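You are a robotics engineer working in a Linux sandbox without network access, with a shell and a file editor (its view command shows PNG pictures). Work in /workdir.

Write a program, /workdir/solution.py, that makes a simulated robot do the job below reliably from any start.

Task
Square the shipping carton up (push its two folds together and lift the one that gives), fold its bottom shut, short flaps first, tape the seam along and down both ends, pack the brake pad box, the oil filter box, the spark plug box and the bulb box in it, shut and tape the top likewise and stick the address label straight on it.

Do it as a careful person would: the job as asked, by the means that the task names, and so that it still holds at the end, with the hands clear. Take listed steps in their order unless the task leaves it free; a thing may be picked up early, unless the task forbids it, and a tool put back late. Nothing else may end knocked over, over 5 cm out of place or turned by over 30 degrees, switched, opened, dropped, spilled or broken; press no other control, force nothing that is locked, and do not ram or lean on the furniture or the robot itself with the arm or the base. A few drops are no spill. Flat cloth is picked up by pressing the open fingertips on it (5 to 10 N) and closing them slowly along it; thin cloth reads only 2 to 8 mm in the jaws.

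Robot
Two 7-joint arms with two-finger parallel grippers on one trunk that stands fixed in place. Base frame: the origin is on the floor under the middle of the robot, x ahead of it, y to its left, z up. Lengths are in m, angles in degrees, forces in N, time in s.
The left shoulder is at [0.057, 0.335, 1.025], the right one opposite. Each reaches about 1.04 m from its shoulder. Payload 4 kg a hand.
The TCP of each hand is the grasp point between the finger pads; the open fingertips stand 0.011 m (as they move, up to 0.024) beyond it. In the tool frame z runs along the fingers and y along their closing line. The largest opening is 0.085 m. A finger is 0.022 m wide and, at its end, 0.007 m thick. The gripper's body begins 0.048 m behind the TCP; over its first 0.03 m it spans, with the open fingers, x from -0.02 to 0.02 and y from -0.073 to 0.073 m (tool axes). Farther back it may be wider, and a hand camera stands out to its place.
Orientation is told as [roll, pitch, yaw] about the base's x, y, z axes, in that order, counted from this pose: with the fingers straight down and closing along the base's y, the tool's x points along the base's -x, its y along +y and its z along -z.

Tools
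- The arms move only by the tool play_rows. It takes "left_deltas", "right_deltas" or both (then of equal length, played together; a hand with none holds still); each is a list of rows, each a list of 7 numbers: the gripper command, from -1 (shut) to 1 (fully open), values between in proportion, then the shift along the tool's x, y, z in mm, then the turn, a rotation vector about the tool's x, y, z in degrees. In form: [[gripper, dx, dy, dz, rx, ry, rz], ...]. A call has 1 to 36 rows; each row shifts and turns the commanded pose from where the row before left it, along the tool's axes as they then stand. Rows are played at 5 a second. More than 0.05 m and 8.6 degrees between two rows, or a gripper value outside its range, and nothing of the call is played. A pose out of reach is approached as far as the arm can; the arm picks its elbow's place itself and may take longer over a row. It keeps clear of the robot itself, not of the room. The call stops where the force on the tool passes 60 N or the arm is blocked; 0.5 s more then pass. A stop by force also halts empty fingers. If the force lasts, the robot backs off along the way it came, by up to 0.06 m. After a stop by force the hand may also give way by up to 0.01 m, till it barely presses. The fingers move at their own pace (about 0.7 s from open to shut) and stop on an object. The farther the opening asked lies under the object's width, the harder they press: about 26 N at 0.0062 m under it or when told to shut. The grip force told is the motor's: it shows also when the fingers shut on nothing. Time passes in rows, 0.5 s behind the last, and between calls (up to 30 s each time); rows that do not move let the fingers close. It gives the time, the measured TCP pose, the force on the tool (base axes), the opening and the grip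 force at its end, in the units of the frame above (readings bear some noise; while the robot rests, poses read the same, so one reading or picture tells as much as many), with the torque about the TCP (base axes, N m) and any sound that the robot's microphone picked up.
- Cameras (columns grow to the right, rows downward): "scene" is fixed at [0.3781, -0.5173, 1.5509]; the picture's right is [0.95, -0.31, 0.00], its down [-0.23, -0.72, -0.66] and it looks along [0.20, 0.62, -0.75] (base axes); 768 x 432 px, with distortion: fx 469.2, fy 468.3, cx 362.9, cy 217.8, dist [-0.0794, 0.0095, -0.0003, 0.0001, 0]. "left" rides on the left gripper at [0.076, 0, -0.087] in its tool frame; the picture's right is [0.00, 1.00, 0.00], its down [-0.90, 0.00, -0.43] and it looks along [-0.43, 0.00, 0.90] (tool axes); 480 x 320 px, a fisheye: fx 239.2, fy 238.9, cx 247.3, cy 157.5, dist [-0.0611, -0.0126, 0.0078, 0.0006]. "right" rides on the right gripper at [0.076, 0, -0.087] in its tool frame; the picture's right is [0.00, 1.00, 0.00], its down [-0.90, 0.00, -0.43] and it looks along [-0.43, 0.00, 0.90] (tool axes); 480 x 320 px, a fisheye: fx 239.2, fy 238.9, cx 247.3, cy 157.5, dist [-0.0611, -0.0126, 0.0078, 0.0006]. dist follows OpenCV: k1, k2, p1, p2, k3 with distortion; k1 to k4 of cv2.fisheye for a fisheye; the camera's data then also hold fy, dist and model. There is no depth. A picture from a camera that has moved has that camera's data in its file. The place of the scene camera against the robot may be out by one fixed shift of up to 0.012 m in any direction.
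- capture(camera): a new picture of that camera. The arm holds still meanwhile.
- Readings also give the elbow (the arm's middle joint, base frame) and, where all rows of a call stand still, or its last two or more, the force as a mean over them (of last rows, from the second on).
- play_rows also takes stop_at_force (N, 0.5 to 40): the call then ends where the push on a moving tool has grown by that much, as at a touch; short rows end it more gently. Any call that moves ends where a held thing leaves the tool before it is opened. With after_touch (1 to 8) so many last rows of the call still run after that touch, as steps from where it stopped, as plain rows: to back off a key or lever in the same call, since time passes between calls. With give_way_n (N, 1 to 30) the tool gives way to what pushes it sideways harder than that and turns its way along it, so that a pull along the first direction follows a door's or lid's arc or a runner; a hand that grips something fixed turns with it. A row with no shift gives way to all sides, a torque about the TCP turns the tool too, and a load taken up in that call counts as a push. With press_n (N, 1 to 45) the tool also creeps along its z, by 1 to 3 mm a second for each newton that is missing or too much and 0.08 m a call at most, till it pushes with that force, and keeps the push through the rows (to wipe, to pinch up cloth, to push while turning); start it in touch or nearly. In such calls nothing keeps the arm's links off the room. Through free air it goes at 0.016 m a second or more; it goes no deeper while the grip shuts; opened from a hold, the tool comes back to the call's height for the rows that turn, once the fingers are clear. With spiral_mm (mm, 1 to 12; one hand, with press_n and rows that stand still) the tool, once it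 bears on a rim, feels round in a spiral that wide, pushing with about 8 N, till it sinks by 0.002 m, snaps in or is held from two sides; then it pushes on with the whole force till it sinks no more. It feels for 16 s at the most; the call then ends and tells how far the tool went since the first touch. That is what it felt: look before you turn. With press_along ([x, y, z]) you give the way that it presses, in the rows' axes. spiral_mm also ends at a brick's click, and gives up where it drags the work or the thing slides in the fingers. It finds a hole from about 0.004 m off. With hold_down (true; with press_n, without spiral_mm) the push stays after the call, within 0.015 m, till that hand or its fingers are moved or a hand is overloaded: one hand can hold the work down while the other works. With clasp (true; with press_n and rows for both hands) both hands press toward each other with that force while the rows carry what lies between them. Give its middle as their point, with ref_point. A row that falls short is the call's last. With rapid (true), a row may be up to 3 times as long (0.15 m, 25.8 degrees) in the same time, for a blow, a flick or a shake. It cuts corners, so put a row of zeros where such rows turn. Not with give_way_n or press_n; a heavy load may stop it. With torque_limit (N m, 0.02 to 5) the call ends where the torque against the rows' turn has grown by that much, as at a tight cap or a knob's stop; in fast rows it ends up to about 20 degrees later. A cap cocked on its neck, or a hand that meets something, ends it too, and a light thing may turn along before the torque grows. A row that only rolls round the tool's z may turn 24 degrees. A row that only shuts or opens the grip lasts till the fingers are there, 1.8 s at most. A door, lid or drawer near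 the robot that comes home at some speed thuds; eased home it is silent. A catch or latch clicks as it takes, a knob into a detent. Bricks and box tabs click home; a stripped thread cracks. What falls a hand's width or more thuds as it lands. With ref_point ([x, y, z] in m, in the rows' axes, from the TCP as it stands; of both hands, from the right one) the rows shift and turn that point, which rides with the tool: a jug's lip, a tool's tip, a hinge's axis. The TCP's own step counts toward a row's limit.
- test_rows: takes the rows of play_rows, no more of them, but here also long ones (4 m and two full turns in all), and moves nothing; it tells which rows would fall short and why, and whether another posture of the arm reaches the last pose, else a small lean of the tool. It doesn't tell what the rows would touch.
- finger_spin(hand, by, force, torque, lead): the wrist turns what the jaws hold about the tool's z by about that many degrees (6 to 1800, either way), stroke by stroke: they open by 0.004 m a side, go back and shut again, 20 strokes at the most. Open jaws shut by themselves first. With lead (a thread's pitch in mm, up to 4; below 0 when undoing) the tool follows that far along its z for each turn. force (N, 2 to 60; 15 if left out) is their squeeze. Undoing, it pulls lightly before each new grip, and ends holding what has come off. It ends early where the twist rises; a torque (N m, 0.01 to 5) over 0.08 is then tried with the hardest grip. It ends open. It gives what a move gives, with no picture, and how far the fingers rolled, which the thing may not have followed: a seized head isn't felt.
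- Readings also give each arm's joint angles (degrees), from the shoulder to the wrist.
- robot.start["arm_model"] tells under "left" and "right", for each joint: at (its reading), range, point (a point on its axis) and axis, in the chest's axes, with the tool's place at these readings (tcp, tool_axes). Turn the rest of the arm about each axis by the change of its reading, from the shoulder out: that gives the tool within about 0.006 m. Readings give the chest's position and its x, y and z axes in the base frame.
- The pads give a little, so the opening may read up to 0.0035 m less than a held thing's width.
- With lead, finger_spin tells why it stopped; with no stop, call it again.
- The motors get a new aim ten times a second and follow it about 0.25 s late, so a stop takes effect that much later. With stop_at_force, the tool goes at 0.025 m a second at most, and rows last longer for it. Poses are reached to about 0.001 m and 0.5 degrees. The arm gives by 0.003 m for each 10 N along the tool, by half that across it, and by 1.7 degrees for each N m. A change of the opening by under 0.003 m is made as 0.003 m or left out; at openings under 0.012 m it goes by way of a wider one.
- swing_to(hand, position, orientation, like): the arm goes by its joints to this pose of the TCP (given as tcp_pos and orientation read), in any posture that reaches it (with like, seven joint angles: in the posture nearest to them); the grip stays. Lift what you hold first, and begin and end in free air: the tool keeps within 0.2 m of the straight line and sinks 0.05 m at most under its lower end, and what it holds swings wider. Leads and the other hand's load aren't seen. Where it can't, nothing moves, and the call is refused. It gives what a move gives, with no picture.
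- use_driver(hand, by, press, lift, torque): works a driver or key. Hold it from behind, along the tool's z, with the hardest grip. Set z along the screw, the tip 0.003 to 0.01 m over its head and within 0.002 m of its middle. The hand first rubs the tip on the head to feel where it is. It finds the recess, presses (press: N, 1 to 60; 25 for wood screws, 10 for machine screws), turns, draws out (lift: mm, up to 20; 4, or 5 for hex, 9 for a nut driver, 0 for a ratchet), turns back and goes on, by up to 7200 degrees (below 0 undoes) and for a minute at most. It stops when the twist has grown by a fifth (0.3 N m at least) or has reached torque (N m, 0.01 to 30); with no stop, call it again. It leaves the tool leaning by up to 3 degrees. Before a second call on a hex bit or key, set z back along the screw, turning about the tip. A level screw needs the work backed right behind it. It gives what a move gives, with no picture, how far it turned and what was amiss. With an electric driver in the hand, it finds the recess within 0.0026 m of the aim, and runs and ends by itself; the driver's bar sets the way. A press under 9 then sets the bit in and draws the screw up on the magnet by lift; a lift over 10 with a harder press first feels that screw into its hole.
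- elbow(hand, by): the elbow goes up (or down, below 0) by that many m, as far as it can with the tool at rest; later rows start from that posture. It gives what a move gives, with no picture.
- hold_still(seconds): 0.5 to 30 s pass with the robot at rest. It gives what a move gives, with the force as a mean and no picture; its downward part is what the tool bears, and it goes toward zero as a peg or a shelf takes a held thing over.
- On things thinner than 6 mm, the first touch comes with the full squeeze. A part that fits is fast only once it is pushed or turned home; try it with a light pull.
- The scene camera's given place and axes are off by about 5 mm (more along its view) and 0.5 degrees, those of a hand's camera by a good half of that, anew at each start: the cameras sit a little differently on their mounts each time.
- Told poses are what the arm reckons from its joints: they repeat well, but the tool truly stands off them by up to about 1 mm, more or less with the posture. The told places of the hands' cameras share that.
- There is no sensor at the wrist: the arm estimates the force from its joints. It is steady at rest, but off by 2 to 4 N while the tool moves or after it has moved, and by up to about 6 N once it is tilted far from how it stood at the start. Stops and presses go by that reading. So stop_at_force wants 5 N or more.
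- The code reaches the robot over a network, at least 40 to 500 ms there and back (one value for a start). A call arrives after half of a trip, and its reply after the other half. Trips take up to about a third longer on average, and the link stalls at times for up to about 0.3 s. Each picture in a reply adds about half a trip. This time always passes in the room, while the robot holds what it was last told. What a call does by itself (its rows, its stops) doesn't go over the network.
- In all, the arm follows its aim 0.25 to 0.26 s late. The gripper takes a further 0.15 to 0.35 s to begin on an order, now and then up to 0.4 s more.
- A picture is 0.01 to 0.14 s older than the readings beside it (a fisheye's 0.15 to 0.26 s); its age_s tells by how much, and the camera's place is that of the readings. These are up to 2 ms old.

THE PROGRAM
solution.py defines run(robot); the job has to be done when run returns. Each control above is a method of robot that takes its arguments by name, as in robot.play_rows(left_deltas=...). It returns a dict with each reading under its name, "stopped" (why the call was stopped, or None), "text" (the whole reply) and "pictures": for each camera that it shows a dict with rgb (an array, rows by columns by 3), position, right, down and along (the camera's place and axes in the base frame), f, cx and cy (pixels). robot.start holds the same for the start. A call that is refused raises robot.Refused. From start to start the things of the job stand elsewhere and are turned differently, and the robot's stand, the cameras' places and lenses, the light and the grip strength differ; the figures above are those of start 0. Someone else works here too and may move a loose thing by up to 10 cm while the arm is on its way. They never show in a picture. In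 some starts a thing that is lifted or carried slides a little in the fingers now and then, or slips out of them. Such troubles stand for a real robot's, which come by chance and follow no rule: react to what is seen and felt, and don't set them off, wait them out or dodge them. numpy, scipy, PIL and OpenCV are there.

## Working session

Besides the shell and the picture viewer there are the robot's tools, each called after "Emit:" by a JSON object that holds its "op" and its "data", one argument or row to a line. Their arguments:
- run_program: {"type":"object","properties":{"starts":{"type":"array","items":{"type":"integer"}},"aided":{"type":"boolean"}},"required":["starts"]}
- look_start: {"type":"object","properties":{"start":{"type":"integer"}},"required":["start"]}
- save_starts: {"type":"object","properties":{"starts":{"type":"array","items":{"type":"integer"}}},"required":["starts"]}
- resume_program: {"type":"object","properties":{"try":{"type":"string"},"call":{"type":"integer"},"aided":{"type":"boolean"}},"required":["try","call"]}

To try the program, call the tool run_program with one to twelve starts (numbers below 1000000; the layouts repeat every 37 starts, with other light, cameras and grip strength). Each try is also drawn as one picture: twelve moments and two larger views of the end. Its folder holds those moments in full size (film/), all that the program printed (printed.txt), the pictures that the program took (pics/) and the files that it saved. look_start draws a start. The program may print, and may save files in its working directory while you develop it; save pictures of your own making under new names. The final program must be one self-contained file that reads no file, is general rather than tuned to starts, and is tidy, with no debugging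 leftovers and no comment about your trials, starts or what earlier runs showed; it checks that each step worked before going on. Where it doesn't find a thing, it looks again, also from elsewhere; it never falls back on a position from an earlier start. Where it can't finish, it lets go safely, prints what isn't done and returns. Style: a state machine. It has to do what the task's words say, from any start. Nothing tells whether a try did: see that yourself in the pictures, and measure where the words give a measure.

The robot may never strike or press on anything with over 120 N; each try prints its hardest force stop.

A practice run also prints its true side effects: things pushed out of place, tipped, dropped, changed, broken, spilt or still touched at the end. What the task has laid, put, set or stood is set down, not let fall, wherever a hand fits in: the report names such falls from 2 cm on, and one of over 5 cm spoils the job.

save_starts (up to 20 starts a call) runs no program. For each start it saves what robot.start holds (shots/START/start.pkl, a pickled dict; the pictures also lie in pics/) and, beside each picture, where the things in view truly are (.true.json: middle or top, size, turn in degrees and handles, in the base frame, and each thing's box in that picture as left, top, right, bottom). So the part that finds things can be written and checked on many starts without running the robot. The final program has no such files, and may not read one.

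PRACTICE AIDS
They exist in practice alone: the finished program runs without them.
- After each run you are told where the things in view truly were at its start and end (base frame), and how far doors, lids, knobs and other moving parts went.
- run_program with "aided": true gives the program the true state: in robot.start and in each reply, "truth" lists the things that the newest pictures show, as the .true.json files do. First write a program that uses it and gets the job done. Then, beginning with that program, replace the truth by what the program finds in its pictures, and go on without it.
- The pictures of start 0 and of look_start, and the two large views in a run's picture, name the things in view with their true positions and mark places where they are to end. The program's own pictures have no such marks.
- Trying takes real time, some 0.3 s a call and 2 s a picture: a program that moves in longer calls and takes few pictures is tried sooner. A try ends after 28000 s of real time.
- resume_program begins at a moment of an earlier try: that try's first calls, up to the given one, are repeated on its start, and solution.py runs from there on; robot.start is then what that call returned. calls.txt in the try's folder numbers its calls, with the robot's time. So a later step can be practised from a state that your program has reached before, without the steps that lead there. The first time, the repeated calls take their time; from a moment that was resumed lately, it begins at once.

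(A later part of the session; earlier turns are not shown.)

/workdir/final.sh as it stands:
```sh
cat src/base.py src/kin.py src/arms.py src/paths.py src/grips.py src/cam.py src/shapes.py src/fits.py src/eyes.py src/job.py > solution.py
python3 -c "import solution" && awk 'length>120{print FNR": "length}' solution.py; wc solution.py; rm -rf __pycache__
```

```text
truly, parts that move: shipping carton back bottom flap turns from 90 (shut) to 0 (open) degrees: 0 at the start, 0 to 90.3 on the way, 90.2 at the end; shipping carton right bottom flap turns from 90 (shut) to 0 (open) degrees: -0 at the start, -0 to 95.9 on the way, 89.9 at the end; shipping carton front bottom flap turns from 90 (shut) to 0 (open) degrees: 0 at the start, 0 to 90.3 on the way, 90.2 at the end; shipping carton left bottom flap turns from 90 (shut) to 0 (open) degrees: 0 at the start, 0 to 104.2 on the way, 89.9 at the end; shipping carton back wall turns from 90 (shut) to 0 (open) degrees: 178 at the start, 46.7 to 178 on the way, 90.1 at the end; shipping carton right wall turns from 90 (shut) to 0 (open) degrees: 2 at the start, 2 to 133.3 on the way, 89.9 at the end; shipping carton left wall turns from 90 (shut) to 0 (open) degrees: 2 at the start, 2 to 133.3 on the way, 89.9 at the end; shipping carton back top flap turns from 90 (shut) to 0 (open) degrees: 0 at the start, -0.9 to 2.3 on the way, -0.9 at the end
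pack_box: test drop of brake pad box 0.009 from the wall
take_box: the brake pad box is nowhere to be seen
take_box: the brake pad box is nowhere to be seen
take_box: the brake pad box is nowhere to be seen
pack_box: test drop of oil filter box 0.147 from the wall
pack_box: test drop of spark plug box 0.004 from the wall
pack_box: test drop of bulb box 0.103 from the wall
take_box: the brake pad box is nowhere to be seen
take_box: the brake pad box is nowhere to be seen
take_box: the brake pad box is nowhere to be seen
take_box: the brake pad box is nowhere to be seen
take_box: the brake pad box is nowhere to be seen
take_box: the brake pad box is nowhere to be seen
take_box: the brake pad box is nowhere to be seen
take_box: the brake pad box is nowhere to be seen
take_box: the brake pad box is nowhere to be seen
take_box: the brake pad box is nowhere to be seen
take_box: the brake pad box is nowhere to be seen
take_box: the brake pad box is nowhere to be seen
Not done: the job from the step "take box" on.

start 12: the program ran to its end; ended at 888 s after 417 calls; force stops 0; side effects: none; picture: runs/081_start12/film.png
truly, at the start (base frame, m): shipping carton middle [0.602, 0.039, 0.742], turned -88.0 degrees; brake pad box middle [0.497, 0.236, 0.755], turned -85.0 degrees; shipping carton inside top [0.56, 0.037, 0.818], turned -88.0 degrees; oil filter box middle [0.518, 0.35, 0.764], turned -108.0 degrees; spark plug box middle [0.608, 0.227, 0.753], turned 110.0 degrees; bulb box middle [0.593, 0.374, 0.759], turned -87.0 degrees; address label middle [0.735, 0.224, 0.815], turned -81.0 degrees; shipping carton back bottom flap middle [0.522, -0.114, 0.751], turned to 0.0 degrees (shut 90.0, open 0.0); shipping carton right bottom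 flap middle [0.527, -0.149, 0.744], turned to -0.0 degrees (shut 90.0, open 0.0); shipping carton front bottom flap middle [0.516, 0.035, 0.742], turned to 0.0 degrees (shut 90.0, open 0.0); shipping carton left bottom flap middle [0.519, 0.071, 0.748], turned to 0.0 degrees (shut 90.0, open 0.0); shipping carton back wall middle [0.608, -0.111, 0.751], turned to 178.0 degrees (shut 90.0, open 0.0); shipping carton right wall middle [0.61, -0.146, 0.744], turned to 2.0 degrees (shut 90.0, open 0.0); shipping carton left wall middle [0.601, 0.074, 0.748], turned to 2.0 degrees (shut 90.0, open 0.0); label feeder middle [0.738, 0.225, 0.777], turned -81.0 degrees; shipping carton back top flap middle [0.695, -0.108, 0.751], turned to 0.0 degrees (shut 90.0, open 0.0)
truly, at the end (base frame, m): shipping carton middle [0.581, 0.013, 0.79], turned -90.0 degrees; brake pad box middle [0.531, 0.069, 0.762], turned -91.0 degrees; shipping carton inside top [0.505, 0.013, 0.748], turned -90.0 degrees; oil filter box middle [0.47, -0.002, 0.77], turned 0.0 degrees; spark plug box middle [0.464, 0.071, 0.76], turned 90.0 degrees; bulb box middle [0.536, -0.055, 0.766], turned 90.0 degrees; address label middle [0.735, 0.224, 0.815], turned -81.0 degrees; shipping carton left top flap middle [0.504, 0.124, 0.872], turned to 1.2 degrees (shut 90.0, open 0.0); shipping carton right top flap middle [0.505, -0.099, 0.872], turned to 0.0 degrees (shut 90.0, open 0.0); shipping carton back top flap middle [0.427, 0.012, 0.876], turned to -1.5 degrees (shut 90.0, open 0.0); shipping carton front top flap middle [0.581, 0.013, 0.876], turned to 1.0 degrees (shut 90.0, open 0.0); shipping carton left wall middle [0.504, 0.124, 0.79], turned to 89.9 degrees (shut 90.0, open 0.0); shipping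 carton right wall middle [0.505, -0.099, 0.79], turned to 89.9 degrees (shut 90.0, open 0.0); shipping carton back wall middle [0.428, 0.012, 0.79], turned to 90.1 degrees (shut 90.0, open 0.0); shipping carton left bottom flap middle [0.504, 0.086, 0.746], turned to 89.9 degrees (shut 90.0, open 0.0); shipping carton right bottom flap middle [0.505, -0.061, 0.746], turned to 89.9 degrees (shut 90.0, open 0.0)
truly, parts that move: shipping carton back bottom flap turns from 90 (shut) to 0 (open) degrees: 0 at the start, 0 to 90.3 on the way, 90.2 at the end; shipping carton right bottom flap turns from 90 (shut) to 0 (open) degrees: -0 at the start, -0 to 96.3 on the way, 89.9 at the end; shipping carton front bottom flap turns from 90 (shut) to 0 (open) degrees: 0 at the start, 0 to 90.3 on the way, 90.2 at the end; shipping carton left bottom flap turns from 90 (shut) to 0 (open) degrees: 0 at the start, 0 to 108.4 on the way, 89.9 at the end; shipping carton back wall turns from 90 (shut) to 0 (open) degrees: 178 at the start, 46.9 to 178 on the way, 90.1 at the end; shipping carton right wall turns from 90 (shut) to 0 (open) degrees: 2 at the start, 2 to 133.1 on the way, 89.9 at the end; shipping carton left wall turns from 90 (shut) to 0 (open) degrees: 2 at the start, 2 to 133.1 on the way, 89.9 at the end; shipping carton back top flap turns from 90 (shut) to 0 (open) degrees: 0 at the start, -1.5 to 2.3 on the way, -1.5 at the end
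pack_box: test drop of brake pad box 0.004 from the wall
pack_box: test drop of oil filter box 0.075 from the wall
pack_box: the spark plug box slipped out of the fingers
pack_box: test drop of bulb box 0.044 from the wall

start 16: the program ran to its end; ended at 781 s after 395 calls; force stops 0; side effects: none; picture: runs/081_start16/film.png
truly, at the start (base frame, m): shipping carton middle [0.605, 0.014, 0.742], turned -90.0 degrees; brake pad box middle [0.514, 0.213, 0.755], turned -60.0 degrees; shipping carton inside top [0.563, 0.014, 0.818], turned -90.0 degrees; oil filter box middle [0.531, 0.355, 0.764], turned -93.0 degrees; spark plug box middle [0.62, 0.167, 0.753], turned 16.0 degrees; bulb box middle [0.617, 0.294, 0.759], turned -67.0 degrees; address label middle [0.763, 0.235, 0.815], turned -98.0 degrees; shipping carton back bottom flap middle [0.518, -0.136, 0.751], turned to 0.0 degrees (shut 90.0, open 0.0); shipping carton right bottom flap middle [0.522, -0.171, 0.744], turned to -0.0 degrees (shut 90.0, open 0.0); shipping carton front bottom flap middle [0.519, 0.014, 0.742], turned to 0.0 degrees (shut 90.0, open 0.0); shipping carton left bottom flap middle [0.523, 0.049, 0.748], turned to 0.0 degrees (shut 90.0, open 0.0); shipping carton back wall middle [0.605, -0.136, 0.751], turned to 178.0 degrees (shut 90.0, open 0.0); shipping carton right wall middle [0.605, -0.171, 0.744], turned to 2.0 degrees (shut 90.0, open 0.0); shipping carton left wall middle [0.605, 0.049, 0.748], turned to 2.0 degrees (shut 90.0, open 0.0); shipping carton back top flap middle [0.691, -0.136, 0.751], turned to 0.0 degrees (shut 90.0, open 0.0); shipping carton right top flap middle [0.687, -0.171, 0.744], turned to -0.0 degrees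 (shut 90.0, open 0.0)
truly, at the end (base frame, m): shipping carton middle [0.58, -0.023, 0.79], turned -89.0 degrees; brake pad box middle [0.531, 0.031, 0.762], turned 89.0 degrees; shipping carton inside top [0.504, -0.024, 0.748], turned -89.0 degrees; oil filter box middle [0.472, -0.039, 0.77], turned 91.0 degrees; spark plug box middle [0.462, 0.033, 0.76], turned -91.0 degrees; bulb box middle [0.533, -0.09, 0.766], turned 90.0 degrees; address label middle [0.763, 0.235, 0.815], turned -98.0 degrees; shipping carton left top flap middle [0.501, 0.088, 0.872], turned to 0.2 degrees (shut 90.0, open 0.0); shipping carton right top flap middle [0.506, -0.136, 0.872], turned to 0.0 degrees (shut 90.0, open 0.0); shipping carton back top flap middle [0.426, -0.025, 0.876], turned to -1.4 degrees (shut 90.0, open 0.0); shipping carton front top flap middle [0.58, -0.023, 0.876], turned to 0.8 degrees (shut 90.0, open 0.0); shipping carton left wall middle [0.501, 0.088, 0.79], turned to 89.8 degrees (shut 90.0, open 0.0); shipping carton right wall middle [0.505, -0.136, 0.79], turned to 89.8 degrees (shut 90.0, open 0.0); shipping carton back wall middle [0.427, -0.025, 0.79], turned to 90.2 degrees (shut 90.0, open 0.0); shipping carton left bottom flap middle [0.502, 0.05, 0.746], turned to 89.9 degrees (shut 90.0, open 0.0); shipping carton right bottom flap middle [0.505, -0.098, 0.746], turned to 89.9 degrees (shut 90.0, open 0.0)
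truly, parts that move: shipping carton back bottom flap turns from 90 (shut) to 0 (open) degrees: 0 at the start, 0 to 90.3 on the way, 90.2 at the end; shipping carton right bottom flap turns from 90 (shut) to 0 (open) degrees: -0 at the start, -0 to 94.8 on the way, 89.9 at the end; shipping carton front bottom flap turns from 90 (shut) to 0 (open) degrees: 0 at the start, 0 to 90.3 on the way, 90.2 at the end; shipping carton left bottom flap turns from 90 (shut) to 0 (open) degrees: 0 at the start, 0 to 105.1 on the way, 89.9 at the end; shipping carton back wall turns from 90 (shut) to 0 (open) degrees: 178 at the start, 47.4 to 178 on the way, 90.2 at the end; shipping carton right wall turns from 90 (shut) to 0 (open) degrees: 2 at the start, 2 to 132.6 on the way, 89.8 at the end; shipping carton left wall turns from 90 (shut) to 0 (open) degrees: 2 at the start, 2 to 132.6 on the way, 89.8 at the end; shipping carton back top flap turns from 90 (shut) to 0 (open) degrees: 0 at the start, -1.4 to 1.6 on the way, -1.4 at the end
take_box: the brake pad box slipped out of the fingers
pack_box: test drop of brake pad box 0.098 from the wall
pack_box: test drop of oil filter box 0.105 from the wall
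pack_box: test drop of spark plug box 0.056 from the wall
pack_box: test drop of bulb box 0.004 from the wall

start 18: the program ran to its end; ended at 797 s after 395 calls; force stops 0; side effects: none; picture: runs/081_start18/film.png
truly, at the start (base frame, m): shipping carton middle [0.564, -0.007, 0.742], turned -91.0 degrees; brake pad box middle [0.513, 0.201, 0.755], turned -81.0 degrees; shipping carton inside top [0.522, -0.007, 0.818], turned -91.0 degrees; oil filter box middle [0.539, 0.326, 0.764], turned -100.0 degrees; spark plug box middle [0.607, 0.196, 0.753], turned -68.0 degrees; bulb box middle [0.618, 0.354, 0.759], turned -82.0 degrees; address label middle [0.78, 0.266, 0.815], turned -82.0 degrees; shipping carton back bottom flap middle [0.476, -0.157, 0.751], turned to 0.0 degrees (shut 90.0, open 0.0); shipping carton front bottom flap middle [0.477, -0.007, 0.742], turned to 0.0 degrees (shut 90.0, open 0.0); shipping carton left bottom flap middle [0.482, 0.028, 0.748], turned to 0.0 degrees (shut 90.0, open 0.0); shipping carton right bottom flap middle [0.48, -0.192, 0.744], turned to -0.0 degrees (shut 90.0, open 0.0); shipping carton back wall middle [0.562, -0.157, 0.751], turned to 178.0 degrees (shut 90.0, open 0.0); shipping carton left wall middle [0.564, 0.028, 0.748], turned to 2.0 degrees (shut 90.0, open 0.0); shipping carton right wall middle [0.562, -0.193, 0.744], turned to 2.0 degrees (shut 90.0, open 0.0); shipping carton back top flap middle [0.649, -0.158, 0.751], turned to 0.0 degrees (shut 90.0, open 0.0); shipping carton front top flap middle [0.65, -0.008, 0.742], turned to 0.0 degrees (shut 90.0, open 0.0)
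truly, at the end (base frame, m): shipping carton middle [0.583, -0.023, 0.79], turned -90.0 degrees; brake pad box middle [0.535, 0.032, 0.762], turned 89.0 degrees; shipping carton inside top [0.506, -0.023, 0.748], turned -90.0 degrees; oil filter box middle [0.477, -0.038, 0.77], turned 1.0 degrees; spark plug box middle [0.466, 0.035, 0.76], turned -91.0 degrees; bulb box middle [0.537, -0.09, 0.766], turned 90.0 degrees; address label middle [0.78, 0.266, 0.815], turned -82.0 degrees; shipping carton left top flap middle [0.507, 0.088, 0.872], turned to 1.5 degrees (shut 90.0, open 0.0); shipping carton right top flap middle [0.506, -0.135, 0.872], turned to 0.0 degrees (shut 90.0, open 0.0); shipping carton back top flap middle [0.428, -0.023, 0.876], turned to -1.5 degrees (shut 90.0, open 0.0); shipping carton front top flap middle [0.583, -0.023, 0.876], turned to 0.1 degrees (shut 90.0, open 0.0); shipping carton left wall middle [0.507, 0.089, 0.79], turned to 89.8 degrees (shut 90.0, open 0.0); shipping carton right wall middle [0.506, -0.135, 0.79], turned to 89.8 degrees (shut 90.0, open 0.0); shipping carton back wall middle [0.429, -0.023, 0.79], turned to 90.2 degrees (shut 90.0, open 0.0); shipping carton left bottom flap middle [0.507, 0.051, 0.746], turned to 89.9 degrees (shut 90.0, open 0.0); shipping carton right bottom flap middle [0.506, -0.097, 0.746], turned to 89.9 degrees (shut 90.0, open 0.0)
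truly, parts that move: shipping carton back bottom flap turns from 90 (shut) to 0 (open) degrees: 0 at the start, 0 to 90.3 on the way, 90.2 at the end; shipping carton front bottom flap turns from 90 (shut) to 0 (open) degrees: 0 at the start, 0 to 90.3 on the way, 90.2 at the end; shipping carton left bottom flap turns from 90 (shut) to 0 (open) degrees: 0 at the start, 0 to 104.2 on the way, 89.9 at the end; shipping carton right bottom flap turns from 90 (shut) to 0 (open) degrees: -0 at the start, -0 to 95.7 on the way, 89.9 at the end; shipping carton back wall turns from 90 (shut) to 0 (open) degrees: 178 at the start, 46.6 to 178 on the way, 90.2 at the end; shipping carton left wall turns from 90 (shut) to 0 (open) degrees: 2 at the start, 2 to 133.4 on the way, 89.8 at the end; shipping carton right wall turns from 90 (shut) to 0 (open) degrees: 2 at the start, 2 to 133.4 on the way, 89.8 at the end; shipping carton back top flap turns from 90 (shut) to 0 (open) degrees: 0 at the start, -1.5 to 2.1 on the way, -1.5 at the end
pack_box: test drop of brake pad box 0.022 from the wall
pack_box: test drop of oil filter box 0.151 from the wall
pack_box: test drop of spark plug box 0.004 from the wall
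pack_box: test drop of bulb box 0.065 from the wall

start 22: the program ran to its end; ended at 2042 s after 1421 calls; force stops 0; side effects: pk pads on the floor; pk pads was dropped, not set down; picture: runs/081_start22/film.png
truly, at the start (base frame, m): shipping carton middle [0.566, 0.021, 0.742], turned -94.0 degrees; brake pad box middle [0.507, 0.211, 0.755], turned -8.0 degrees; shipping carton inside top [0.524, 0.024, 0.818], turned -94.0 degrees; oil filter box middle [0.498, 0.314, 0.764], turned -93.0 degrees; spark plug box middle [0.604, 0.234, 0.753], turned -99.0 degrees; bulb box middle [0.597, 0.336, 0.759], turned -71.0 degrees; address label middle [0.742, 0.235, 0.815], turned -74.0 degrees; shipping carton back wall middle [0.555, -0.129, 0.751], turned to 178.0 degrees (shut 90.0, open 0.0); shipping carton back bottom flap middle [0.469, -0.122, 0.751], turned to 0.0 degrees (shut 90.0, open 0.0); shipping carton right wall middle [0.552, -0.164, 0.744], turned to 2.0 degrees (shut 90.0, open 0.0); shipping carton right bottom flap middle [0.47, -0.157, 0.744], turned to -0.0 degrees (shut 90.0, open 0.0); shipping carton back top flap middle [0.641, -0.136, 0.751], turned to 0.0 degrees (shut 90.0, open 0.0); shipping carton right top flap middle [0.634, -0.17, 0.744], turned to -0.0 degrees (shut 90.0, open 0.0); shipping carton front bottom flap middle [0.48, 0.027, 0.742], turned to 0.0 degrees (shut 90.0, open 0.0); shipping carton left wall middle [0.569, 0.056, 0.748], turned to 2.0 degrees (shut 90.0, open 0.0); shipping carton left bottom flap middle [0.487, 0.062, 0.748], turned to 0.0 degrees (shut 90.0, open 0.0)
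truly, at the end (base frame, m): shipping carton middle [0.578, -0.046, 0.79], turned -95.0 degrees; brake pad box middle [0.296, 0.354, 0.026], turned 124.0 degrees; shipping carton inside top [0.501, -0.04, 0.748], turned -95.0 degrees; oil filter box middle [0.46, -0.051, 0.772], turned 85.0 degrees; spark plug box middle [0.467, 0.022, 0.76], turned -95.0 degrees; bulb box middle [0.526, -0.109, 0.766], turned -96.0 degrees; address label middle [0.742, 0.235, 0.815], turned -74.0 degrees; shipping carton left top flap middle [0.511, 0.071, 0.872], turned to 1.5 degrees (shut 90.0, open 0.0); shipping carton front top flap middle [0.578, -0.046, 0.876], turned to 0.4 degrees (shut 90.0, open 0.0); shipping carton back top flap middle [0.424, -0.033, 0.876], turned to -0.5 degrees (shut 90.0, open 0.0); shipping carton right top flap middle [0.492, -0.151, 0.872], turned to 0.0 degrees (shut 90.0, open 0.0); shipping carton left wall middle [0.511, 0.072, 0.79], turned to 89.7 degrees (shut 90.0, open 0.0); shipping carton back wall middle [0.425, -0.033, 0.79], turned to 90.3 degrees (shut 90.0, open 0.0); shipping carton left bottom flap middle [0.508, 0.034, 0.746], turned to 89.9 degrees (shut 90.0, open 0.0); shipping carton front bottom flap middle [0.54, -0.043, 0.742], turned to 90.2 degrees (shut 90.0, open 0.0); shipping carton right wall middle [0.491, -0.151, 0.79], turned to 89.7 degrees (shut 90.0, open 0.0)
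truly, parts that move: shipping carton back wall turns from 90 (shut) to 0 (open) degrees: 178 at the start, 47.3 to 178 on the way, 90.3 at the end; shipping carton back bottom flap turns from 90 (shut) to 0 (open) degrees: 0 at the start, 0 to 90.3 on the way, 90.2 at the end; shipping carton right wall turns from 90 (shut) to 0 (open) degrees: 2 at the start, 2 to 132.7 on the way, 89.7 at the end; shipping carton right bottom flap turns from 90 (shut) to 0 (open) degrees: -0 at the start, -0 to 94.9 on the way, 89.9 at the end; shipping carton back top flap turns from 90 (shut) to 0 (open) degrees: 0 at the start, -0.5 to 4.4 on the way, -0.5 at the end; shipping carton right top flap turns from 90 (shut) to 0 (open) degrees: -0 at the start, -0 to -0 on the way, 0 at the end; shipping carton front bottom flap turns from 90 (shut) to 0 (open) degrees: 0 at the start, 0 to 90.3 on the way, 90.2 at the end; shipping carton left wall turns from 90 (shut) to 0 (open) degrees: 2 at the start, 2 to 132.7 on the way, 89.7 at the end
square: something lies beside the folds
pack_box: test drop of brake pad box 0.009 from the wall
take_box: the brake pad box is nowhere to be seen
take_box: the brake pad box is nowhere to be seen
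take_box: the brake pad box is nowhere to be seen
pack_box: test drop of oil filter box 0.006 from the wall
pack_box: test drop of spark plug box 0.010 from the wall
pack_box: test drop of bulb box 0.018 from the wall
take_box: the brake pad box is nowhere to be seen
take_box: the brake pad box is nowhere to be seen
take_box: the brake pad box is nowhere to be seen
take_box: the brake pad box is nowhere to be seen
take_box: the brake pad box is nowhere to be seen
take_box: the brake pad box is nowhere to be seen
take_box: the brake pad box is nowhere to be seen
take_box: the brake pad box is nowhere to be seen
take_box: the brake pad box is nowhere to be seen
take_box: the brake pad box is nowhere to be seen
take_box: the brake pad box is nowhere to be seen
take_box: the brake pad box is nowhere to be seen
Not done: the job from the step "take box" on.

start 30: the program ran to its end; ended at 868 s after 441 calls; force stops 0; side effects: none; picture: runs/081_start30/film.png
truly, at the start (base frame, m): shipping carton middle [0.566, -0.015, 0.742], turned -96.0 degrees; brake pad box middle [0.535, 0.204, 0.755], turned 104.0 degrees; shipping carton inside top [0.524, -0.011, 0.818], turned -96.0 degrees; oil filter box middle [0.522, 0.326, 0.764], turned -78.0 degrees; spark plug box middle [0.62, 0.171, 0.753], turned -87.0 degrees; bulb box middle [0.61, 0.339, 0.759], turned -80.0 degrees; address label middle [0.759, 0.27, 0.815], turned -116.0 degrees; shipping carton back wall middle [0.551, -0.164, 0.751], turned to 178.0 degrees (shut 90.0, open 0.0); shipping carton back bottom flap middle [0.465, -0.156, 0.751], turned to 0.0 degrees (shut 90.0, open 0.0); shipping carton right wall middle [0.547, -0.199, 0.744], turned to 2.0 degrees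 (shut 90.0, open 0.0); shipping carton right bottom flap middle [0.465, -0.191, 0.744], turned to -0.0 degrees (shut 90.0, open 0.0); shipping carton back top flap middle [0.637, -0.173, 0.751], turned to 0.0 degrees (shut 90.0, open 0.0); shipping carton right top flap middle [0.629, -0.208, 0.744], turned to -0.0 degrees (shut 90.0, open 0.0); shipping carton front bottom flap middle [0.48, -0.007, 0.742], turned to 0.0 degrees (shut 90.0, open 0.0); shipping carton left wall middle [0.57, 0.02, 0.748], turned to 2.0 degrees (shut 90.0, open 0.0); shipping carton left bottom flap middle [0.487, 0.028, 0.748], turned to 0.0 degrees (shut 90.0, open 0.0)
truly, at the end (base frame, m): shipping carton middle [0.583, -0.039, 0.79], turned -89.0 degrees; brake pad box middle [0.533, 0.02, 0.762], turned -89.0 degrees; shipping carton inside top [0.506, -0.04, 0.748], turned -89.0 degrees; oil filter box middle [0.472, -0.056, 0.77], turned 1.0 degrees; spark plug box middle [0.465, 0.019, 0.76], turned 89.0 degrees; bulb box middle [0.538, -0.101, 0.766], turned 92.0 degrees; address label middle [0.759, 0.27, 0.815], turned -116.0 degrees; shipping carton left top flap middle [0.504, 0.071, 0.872], turned to 1.4 degrees (shut 90.0, open 0.0); shipping carton right top flap middle [0.508, -0.152, 0.872], turned to 0.0 degrees (shut 90.0, open 0.0); shipping carton back top flap middle [0.428, -0.042, 0.876], turned to -1.5 degrees (shut 90.0, open 0.0); shipping carton front top flap middle [0.583, -0.039, 0.876], turned to 0.3 degrees (shut 90.0, open 0.0); shipping carton left wall middle [0.504, 0.072, 0.79], turned to 89.8 degrees (shut 90.0, open 0.0); shipping carton right wall middle [0.508, -0.152, 0.79], turned to 89.8 degrees (shut 90.0, open 0.0); shipping carton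 back wall middle [0.429, -0.042, 0.79], turned to 90.2 degrees (shut 90.0, open 0.0); shipping carton left bottom flap middle [0.505, 0.033, 0.746], turned to 89.9 degrees (shut 90.0, open 0.0); shipping carton right bottom flap middle [0.507, -0.114, 0.746], turned to 89.9 degrees (shut 90.0, open 0.0)
truly, parts that move: shipping carton back wall turns from 90 (shut) to 0 (open) degrees: 178 at the start, 47.6 to 178 on the way, 90.2 at the end; shipping carton back bottom flap turns from 90 (shut) to 0 (open) degrees: 0 at the start, 0 to 90.3 on the way, 90.2 at the end; shipping carton right wall turns from 90 (shut) to 0 (open) degrees: 2 at the start, 2 to 132.4 on the way, 89.8 at the end; shipping carton right bottom flap turns from 90 (shut) to 0 (open) degrees: -0 at the start, -0 to 94.6 on the way, 89.9 at the end; shipping carton back top flap turns from 90 (shut) to 0 (open) degrees: 0 at the start, -1.5 to 3.2 on the way, -1.5 at the end; shipping carton right top flap turns from 90 (shut) to 0 (open) degrees: -0 at the start, -0 to -0 on the way, 0 at the end; shipping carton front bottom flap turns from 90 (shut) to 0 (open) degrees: 0 at the start, 0 to 90.3 on the way, 90.2 at the end; shipping carton left wall turns from 90 (shut) to 0 (open) degrees: 2 at the start, 2 to 132.4 on the way, 89.8 at the end
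pack_box: test drop of brake pad box 0.070 from the wall
take_box: the brake pad box slipped out of the fingers
pack_box: test drop of oil filter box 0.020 from the wall
take_box: the oil filter box slipped out of the fingers
pack_box: test drop of spark plug box 0.033 from the wall
pack_box: test drop of bulb box 0.127 from the wall

start 33: the program ran to its end; ended at 745 s after 380 calls; force stops 0; side effects: none; picture: runs/081_start33/film.png
truly, at the start (base frame, m): brake pad box middle [0.514, 0.267, 0.755], turned 1.0 degrees; shipping carton inside top [0.546, 0.106, 0.818], turned -102.0 degrees; oil filter box middle [0.499, 0.373, 0.764], turned -76.0 degrees; spark plug box middle [0.627, 0.279, 0.753], turned 176.0 degrees; bulb box middle [0.604, 0.383, 0.759], turned -113.0 degrees; address label middle [0.76, 0.315, 0.815], turned -72.0 degrees; shipping carton back bottom flap middle [0.472, -0.032, 0.751], turned to 0.0 degrees (shut 90.0, open 0.0); shipping carton right bottom flap middle [0.469, -0.067, 0.744], turned to -0.0 degrees (shut 90.0, open 0.0); shipping carton back wall middle [0.557, -0.049, 0.751], turned to 178.0 degrees (shut 90.0, open 0.0); shipping carton front bottom flap middle [0.502, 0.115, 0.742], turned to 0.0 degrees (shut 90.0, open 0.0); shipping carton right wall middle [0.55, -0.084, 0.744], turned to 2.0 degrees (shut 90.0, open 0.0); shipping carton left bottom flap middle [0.513, 0.149, 0.748], turned to 0.0 degrees (shut 90.0, open 0.0); shipping carton left wall middle [0.594, 0.132, 0.748], turned to 2.0 degrees (shut 90.0, open 0.0); label feeder middle [0.763, 0.316, 0.777], turned -72.0 degrees; shipping carton back top flap middle [0.641, -0.066, 0.751], turned to 0.0 degrees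 (shut 90.0, open 0.0); shipping carton right top flap middle [0.63, -0.1, 0.744], turned to -0.0 degrees (shut 90.0, open 0.0)
truly, at the end (base frame, m): shipping carton middle [0.572, 0.073, 0.79], turned -90.0 degrees; brake pad box middle [0.523, 0.127, 0.762], turned -90.0 degrees; shipping carton inside top [0.495, 0.073, 0.748], turned -90.0 degrees; oil filter box middle [0.459, 0.057, 0.77], turned 1.0 degrees; spark plug box middle [0.455, 0.129, 0.76], turned 90.0 degrees; bulb box middle [0.53, 0.004, 0.766], turned 90.0 degrees; address label middle [0.76, 0.315, 0.815], turned -72.0 degrees; shipping carton left top flap middle [0.494, 0.184, 0.872], turned to -0.0 degrees (shut 90.0, open 0.0); shipping carton right top flap middle [0.496, -0.039, 0.872], turned to 0.0 degrees (shut 90.0, open 0.0); shipping carton back top flap middle [0.417, 0.072, 0.876], turned to -1.5 degrees (shut 90.0, open 0.0); shipping carton front top flap middle [0.571, 0.073, 0.876], turned to 0.5 degrees (shut 90.0, open 0.0); shipping carton left wall middle [0.494, 0.184, 0.79], turned to 89.7 degrees (shut 90.0, open 0.0); shipping carton right wall middle [0.495, -0.039, 0.79], turned to 89.7 degrees (shut 90.0, open 0.0); shipping carton back wall middle [0.418, 0.072, 0.79], turned to 90.3 degrees (shut 90.0, open 0.0); shipping carton left bottom flap middle [0.495, 0.146, 0.746], turned to 89.9 degrees (shut 90.0, open 0.0); shipping carton right bottom flap middle [0.495, -0.001, 0.746], turned to 89.9 degrees (shut 90.0, open 0.0)
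truly, parts that move: shipping carton back bottom flap turns from 90 (shut) to 0 (open) degrees: 0 at the start, 0 to 90.3 on the way, 90.2 at the end; shipping carton right bottom flap turns from 90 (shut) to 0 (open) degrees: -0 at the start, -0 to 95.3 on the way, 89.9 at the end; shipping carton back wall turns from 90 (shut) to 0 (open) degrees: 178 at the start, 47.1 to 178 on the way, 90.3 at the end; shipping carton front bottom flap turns from 90 (shut) to 0 (open) degrees: 0 at the start, 0 to 90.3 on the way, 90.2 at the end; shipping carton right wall turns from 90 (shut) to 0 (open) degrees: 2 at the start, 2 to 132.9 on the way, 89.7 at the end; shipping carton left bottom flap turns from 90 (shut) to 0 (open) degrees: 0 at the start, 0 to 105.4 on the way, 89.9 at the end; shipping carton left wall turns from 90 (shut) to 0 (open) degrees: 2 at the start, 2 to 132.9 on the way, 89.7 at the end; shipping carton back top flap turns from 90 (shut) to 0 (open) degrees: 0 at the start, -1.6 to 2.6 on the way, -1.5 at the end
pack_box: test drop of brake pad box 0.104 from the wall
pack_box: test drop of oil filter box 0.044 from the wall
pack_box: test drop of spark plug box 0.123 from the wall
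pack_box: test drop of bulb box 0.042 from the wall
```

```bash
cd /workdir && sh final.sh && cp -r src old/src_082 && diff -r old/src_077 src
```

```text
 1777 10765 86818 solution.py
diff -r old/src_077/cam.py src/cam.py
113a114,117
>     def covered(self, faces):
>         """The pixels that these faces cover."""
>         return Patch(self, self.clear).drawn(self.project(borders(faces)))
> 
diff -r old/src_077/eyes.py src/eyes.py
40c40
<         boxes = {name: fit_box(name, [second[0], turned[0]], flat + vec(-0.04, 0.33, 0))[:2] for name in BOXES}
---
>         boxes = {name: fit_box(name, [], [second[0], turned[0]], flat + vec(-0.04, 0.33, 0))[:2] for name in BOXES}
80c80,81
<     def box(self, name, near, label):
---
>     def box(self, name, boxes, label, carton):
>         """Looks for a box where it was; failing that, beside and behind the carton, where it may have fallen."""
82c83,85
<             slant = np.interp(np.linalg.norm((pose.p - label.p)[:2]), [0.09, 0.15], [0.16, 0])  # to see under the label
---
>             from_label, from_carton = ((pose.p - other.p) * vec(1, 1, 0) for other in (label, carton))
>             slant = np.interp(np.linalg.norm(from_label), [0.09, 0.15], [0.16, 0])  # to see under the label
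>             past = np.interp(np.linalg.norm(from_carton), [0.13, 0.18], [0.06, 0])  # to see past the carton's wall
84,85c87,93
<             return {'left': looking(pose.p + vec(0.02 - slant, -aside, 0.31), pose.p)}
<         return self.find(name, near, stations, partial(fit_box, name))
---
>             return {'left': looking(pose.p + vec(0.02 - slant, -aside, 0.31) + past * unit(from_carton), pose.p)}
> 
>         near, others = boxes[name][0], [box for other, box in boxes.items() if other != name]
>         for place in near, carton + 0.17 * Y, carton + vec(0.12, 0.08, 0):
>             with suppress(Trouble):
>                 return self.find(name, place.at_height(near.p[2]), stations, partial(fit_box, name, others))
>         raise Trouble(f'the {name} is nowhere to be seen')
91c99
<             inside = Patch(view, view.clear).drawn(view.project(borders(carton @ cuboid((0.15, 0.22, 0.1)))))
---
>             inside = view.covered(carton @ cuboid((0.15, 0.22, 0.1)))
diff -r old/src_077/fits.py src/fits.py
126c126
<     mask = view.around(view.coloured(BOXES[name][0]), near.p, 0.2)
---
>     mask = view.around(view.coloured(BOXES[name][0]) & view.clear, near.p, 0.2)
135,136c135,136
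< def fit_box(name, views, near):
<     """Also gives the box's size as it lies, for it may have tipped onto its side."""
---
> def fit_box(name, others, views, near):
>     """Also gives the box's size as it lies, for it may have fallen onto its side, and onto another box too."""
138c138,140
<     for glare in (False, True):
---
>     floors = [TABLE] + [pose.p[2] + size[2] / 2 for pose, size in others
>                         if clearance(near.at_height(pose.p[2]).p, [(pose, size)]) < 0.015]
>     for glare, floor in product((False, True), floors):
141c143
<             middle = near.at_height(TABLE + size[2] / 2)
---
>             middle = near.at_height(floor + size[2] / 2)
diff -r old/src_077/grips.py src/grips.py
31c31
<         foot = pose.turned(Z, yaw).at_height(TABLE)
---
>         foot = pose.turned(Z, yaw) + -height / 2 * Z
diff -r old/src_077/job.py src/job.py
35c35,41
<         self.boxes = {name: self.eyes.box(name, pose, self.label) for name, (pose, _) in self.boxes.items()}
---
>         """The next box has to be found; the others may lie hidden under it."""
>         for name in self.boxes:
>             try:
>                 self.boxes[name] = self.eyes.box(name, self.boxes, self.label, self.carton)
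>             except Trouble:
>                 if name == next(iter(self.boxes)):
>                     raise
53c59,61
<         self.eyes.expect(name, box_patch(self.eyes.view('left'), name, pose), pose @ cuboid(size), 0.003)
---
>         view = self.eyes.view('left')
>         view.clear &= ~view.covered(np.concatenate([self.label @ label_shape(), self.carton @ carton_shape(lower=90)]))
>         self.eyes.expect(name, box_patch(view, name, pose), pose @ cuboid(size), 0.003)
399c407
<         if arms.aim['left'].p[2] > place.p[2] + 0.045:
---
>         if arms.aim['left'].p[2] - place.p[2] + self.boxes[name][1][2] > 2 * SHORT_HINGE:
468c476
<     def recover(self, state):
---
>     def recover(self, state, visits):
479c487
<         if state == self.free_box:  # a box that is hemmed in has to wait for the others
---
>         if state == self.free_box or state == self.take_box and visits % 4 == 0:  # a box hemmed in waits for the others
507c515
<                 state = self.recover(state)
---
>                 state = self.recover(state, visits[step])
```

Emit:
{"op": "run_program", "data": {
  "starts": [161,162,163,164,165,166,167,168,169,170,171,172]
}}

```text
start 161: the program ran to its end; ended at 846 s after 416 calls; force stops 0; side effects: none; picture: runs/082_start161/film.png
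truly, at the start (base frame, m): brake pad box middle [0.539, 0.234, 0.755], turned -45.0 degrees; shipping carton inside top [0.602, 0.035, 0.818], turned -94.0 degrees; oil filter box middle [0.569, 0.355, 0.764], turned -72.0 degrees; spark plug box middle [0.646, 0.238, 0.753], turned -91.0 degrees; bulb box middle [0.655, 0.356, 0.759], turned -89.0 degrees; address label middle [0.819, 0.282, 0.815], turned -73.0 degrees; shipping carton back bottom flap middle [0.548, -0.112, 0.751], turned to 0.0 degrees (shut 90.0, open 0.0); shipping carton right bottom flap middle [0.55, -0.147, 0.744], turned to -0.0 degrees (shut 90.0, open 0.0); shipping carton front bottom flap middle [0.558, 0.038, 0.742], turned to 0.0 degrees (shut 90.0, open 0.0); shipping carton left bottom flap middle [0.564, 0.073, 0.748], turned to 0.0 degrees (shut 90.0, open 0.0); shipping carton back wall middle [0.634, -0.117, 0.751], turned to 178.0 degrees (shut 90.0, open 0.0); shipping carton right wall middle [0.632, -0.153, 0.744], turned to 2.0 degrees (shut 90.0, open 0.0); shipping carton left wall middle [0.646, 0.067, 0.748], turned to 2.0 degrees (shut 90.0, open 0.0); door middle [0.051, 0.522, 0.999], turned to 0.0 degrees (shut 0.0, open 100.0)
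truly, at the end (base frame, m): shipping carton middle [0.668, -0.095, 0.79], turned -90.0 degrees; address label middle [0.631, -0.098, 0.84], turned -180.0 degrees; shipping carton front top flap middle [0.63, -0.095, 0.838], turned to 90.3 degrees (shut 90.0, open 0.0); shipping carton back top flap middle [0.552, -0.094, 0.838], turned to 90.2 degrees (shut 90.0, open 0.0); shipping carton right top flap middle [0.59, -0.168, 0.834], turned to 90.0 degrees (shut 90.0, open 0.0); shipping carton left top flap middle [0.591, -0.021, 0.834], turned to 90.0 degrees (shut 90.0, open 0.0); shipping carton back wall middle [0.514, -0.094, 0.79], turned to 90.2 degrees (shut 90.0, open 0.0); shipping carton right wall middle [0.59, -0.206, 0.79], turned to 89.8 degrees (shut 90.0, open 0.0); red tape gun middle [0.744, -0.439, 0.769], turned 6.0 degrees; green work shorts middle [1.001, -0.116, 0.77], its own corners (two of the hem, then the upper outer ends) [[0.952, -0.107, 0.741], [0.956, -0.218, 0.741], [1.074, -0.239, 0.744], [1.098, -0.098, 0.743]], the middle of its top edge [1.024, -0.196, 0.741], 19% lying open
truly, parts that move: shipping carton back bottom flap turns from 90 (shut) to 0 (open) degrees: 0 at the start, 0 to 90.3 on the way, 90 at the end; shipping carton right bottom flap turns from 90 (shut) to 0 (open) degrees: -0 at the start, -0 to 93.9 on the way, 89.7 at the end; shipping carton front bottom flap turns from 90 (shut) to 0 (open) degrees: 0 at the start, 0 to 90.3 on the way, 90 at the end; shipping carton left bottom flap turns from 90 (shut) to 0 (open) degrees: 0 at the start, 0 to 104.1 on the way, 89.7 at the end; shipping carton back wall turns from 90 (shut) to 0 (open) degrees: 178 at the start, 46.7 to 178 on the way, 90.2 at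 the end; shipping carton right wall turns from 90 (shut) to 0 (open) degrees: 2 at the start, 2 to 133.3 on the way, 89.8 at the end; shipping carton left wall turns from 90 (shut) to 0 (open) degrees: 2 at the start, 2 to 133.3 on the way, 89.8 at the end; door turns from 0 (shut) to 100 (open) degrees: 0 at the start, 0 to 0 on the way, 0 at the end

start 162: the program ran to its end; ended at 882 s after 420 calls; force stops 0; side effects: none; picture: runs/082_start162/film.png
truly, at the start (base frame, m): shipping carton middle [0.561, -0.009, 0.742], turned -83.0 degrees; brake pad box middle [0.51, 0.242, 0.755], turned -91.0 degrees; shipping carton inside top [0.519, -0.014, 0.818], turned -83.0 degrees; oil filter box middle [0.523, 0.359, 0.764], turned -85.0 degrees; spark plug box middle [0.61, 0.226, 0.753], turned 170.0 degrees; bulb box middle [0.619, 0.342, 0.759], turned -89.0 degrees; address label middle [0.77, 0.264, 0.815], turned -120.0 degrees; shipping carton front bottom flap middle [0.475, -0.019, 0.742], turned to 0.0 degrees (shut 90.0, open 0.0); shipping carton left bottom flap middle [0.475, 0.016, 0.748], turned to 0.0 degrees (shut 90.0, open 0.0); shipping carton back bottom flap middle [0.493, -0.168, 0.751], turned to 0.0 degrees (shut 90.0, open 0.0); shipping carton left wall middle [0.556, 0.026, 0.748], turned to 2.0 degrees (shut 90.0, open 0.0); shipping carton back wall middle [0.579, -0.157, 0.751], turned to 178.0 degrees (shut 90.0, open 0.0); shipping carton right bottom flap middle [0.501, -0.202, 0.744], turned to -0.0 degrees (shut 90.0, open 0.0); shipping carton right wall middle [0.583, -0.192, 0.744], turned to 2.0 degrees (shut 90.0, open 0.0); shipping carton left top flap middle [0.638, 0.036, 0.748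], turned to 0.0 degrees (shut 90.0, open 0.0); shipping carton front top flap middle [0.646, 0.002, 0.742], turned to 0.0 degrees (shut 90.0, open 0.0)
truly, at the end (base frame, m): shipping carton middle [0.62, -0.094, 0.79], turned -91.0 degrees; address label middle [0.583, -0.094, 0.84], turned 180.0 degrees; shipping carton front top flap middle [0.582, -0.093, 0.838], turned to 90.3 degrees (shut 90.0, open 0.0); shipping carton back top flap middle [0.505, -0.093, 0.838], turned to 90.2 degrees (shut 90.0, open 0.0); shipping carton right top flap middle [0.543, -0.167, 0.834], turned to 90.0 degrees (shut 90.0, open 0.0); shipping carton left top flap middle [0.544, -0.019, 0.834], turned to 90.0 degrees (shut 90.0, open 0.0); shipping carton back wall middle [0.467, -0.093, 0.79], turned to 90.2 degrees (shut 90.0, open 0.0); shipping carton right wall middle [0.542, -0.205, 0.79], turned to 89.8 degrees (shut 90.0, open 0.0); red tape gun middle [0.64, -0.419, 0.769], turned -16.0 degrees; green work shorts middle [0.951, -0.116, 0.77], its own corners (two of the hem, then the upper outer ends) [[0.902, -0.107, 0.741], [0.906, -0.218, 0.741], [1.024, -0.239, 0.744], [1.048, -0.098, 0.743]], the middle of its top edge [0.974, -0.196, 0.741], 19% lying open
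truly, parts that move: shipping carton front bottom flap turns from 90 (shut) to 0 (open) degrees: 0 at the start, 0 to 90.3 on the way, 90 at the end; shipping carton left bottom flap turns from 90 (shut) to 0 (open) degrees: 0 at the start, 0 to 104.9 on the way, 89.7 at the end; shipping carton back bottom flap turns from 90 (shut) to 0 (open) degrees: 0 at the start, 0 to 90.3 on the way, 90 at the end; shipping carton left wall turns from 90 (shut) to 0 (open) degrees: 2 at the start, 2 to 133.4 on the way, 89.8 at the end; shipping carton back wall turns from 90 (shut) to 0 (open) degrees: 178 at the start, 46.6 to 178 on the way, 90.2 at the end; shipping carton right bottom flap turns from 90 (shut) to 0 (open) degrees: -0 at the start, -0 to 97.5 on the way, 89.7 at the end; shipping carton right wall turns from 90 (shut) to 0 (open) degrees: 2 at the start, 2 to 133.4 on the way, 89.8 at the end; shipping carton left top flap turns from 90 (shut) to 0 (open) degrees: 0 at the start, 0 to 110.1 on the way, 90 at the end
take_box: the spark plug box is not where it was

start 163: the program ran to its end; ended at 850 s after 406 calls; force stops 0; side effects: none; picture: runs/082_start163/film.png
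truly, at the start (base frame, m): shipping carton middle [0.611, -0.008, 0.742], turned -87.0 degrees; brake pad box middle [0.556, 0.201, 0.755], turned 25.0 degrees; shipping carton inside top [0.569, -0.01, 0.818], turned -87.0 degrees; oil filter box middle [0.57, 0.352, 0.764], turned -89.0 degrees; spark plug box middle [0.665, 0.231, 0.753], turned -59.0 degrees; bulb box middle [0.652, 0.336, 0.759], turned -74.0 degrees; address label middle [0.827, 0.231, 0.815], turned -100.0 degrees; shipping carton back bottom flap middle [0.532, -0.162, 0.751], turned to 0.0 degrees (shut 90.0, open 0.0); shipping carton front bottom flap middle [0.525, -0.013, 0.742], turned to 0.0 degrees (shut 90.0, open 0.0); shipping carton left bottom flap middle [0.527, 0.023, 0.748], turned to 0.0 degrees (shut 90.0, open 0.0); shipping carton right bottom flap middle [0.538, -0.197, 0.744], turned to -0.0 degrees (shut 90.0, open 0.0); shipping carton back wall middle [0.619, -0.158, 0.751], turned to 178.0 degrees (shut 90.0, open 0.0); shipping carton left wall middle [0.609, 0.027, 0.748], turned to 2.0 degrees (shut 90.0, open 0.0); shipping carton right wall middle [0.62, -0.193, 0.744], turned to 2.0 degrees (shut 90.0, open 0.0); shipping carton left top flap middle [0.691, 0.031, 0.748], turned to 0.0 degrees (shut 90.0, open 0.0); shipping carton back top flap middle [0.705, -0.153, 0.751], turned to 0.0 degrees (shut 90.0, open 0.0)
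truly, at the end (base frame, m): shipping carton middle [0.665, -0.066, 0.79], turned -90.0 degrees; address label middle [0.629, -0.068, 0.84], turned -179.0 degrees; shipping carton front top flap middle [0.626, -0.066, 0.838], turned to 90.3 degrees (shut 90.0, open 0.0); shipping carton back top flap middle [0.549, -0.066, 0.838], turned to 90.2 degrees (shut 90.0, open 0.0); shipping carton left top flap middle [0.588, 0.008, 0.834], turned to 90.0 degrees (shut 90.0, open 0.0); shipping carton right top flap middle [0.587, -0.14, 0.834], turned to 90.0 degrees (shut 90.0, open 0.0); shipping carton back wall middle [0.511, -0.066, 0.79], turned to 90.2 degrees (shut 90.0, open 0.0); shipping carton right wall middle [0.587, -0.178, 0.79], turned to 89.8 degrees (shut 90.0, open 0.0); red tape gun middle [0.74, -0.351, 0.769], turned -4.0 degrees; label feeder middle [0.815, 0.233, 0.777], turned -100.0 degrees
truly, parts that move: shipping carton back bottom flap turns from 90 (shut) to 0 (open) degrees: 0 at the start, 0 to 90.3 on the way, 90 at the end; shipping carton front bottom flap turns from 90 (shut) to 0 (open) degrees: 0 at the start, 0 to 90.3 on the way, 90 at the end; shipping carton left bottom flap turns from 90 (shut) to 0 (open) degrees: 0 at the start, 0 to 105.1 on the way, 89.7 at the end; shipping carton right bottom flap turns from 90 (shut) to 0 (open) degrees: -0 at the start, -0 to 95.2 on the way, 89.7 at the end; shipping carton back wall turns from 90 (shut) to 0 (open) degrees: 178 at the start, 46.6 to 178 on the way, 90.2 at the end; shipping carton left wall turns from 90 (shut) to 0 (open) degrees: 2 at the start, 2 to 133.4 on the way, 89.8 at the end; shipping carton right wall turns from 90 (shut) to 0 (open) degrees: 2 at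 the start, 2 to 133.4 on the way, 89.8 at the end; shipping carton left top flap turns from 90 (shut) to 0 (open) degrees: 0 at the start, 0 to 109.7 on the way, 90 at the end

start 164: the program ran to its end; ended at 876 s after 411 calls; force stops 0; side effects: none; picture: runs/082_start164/film.png
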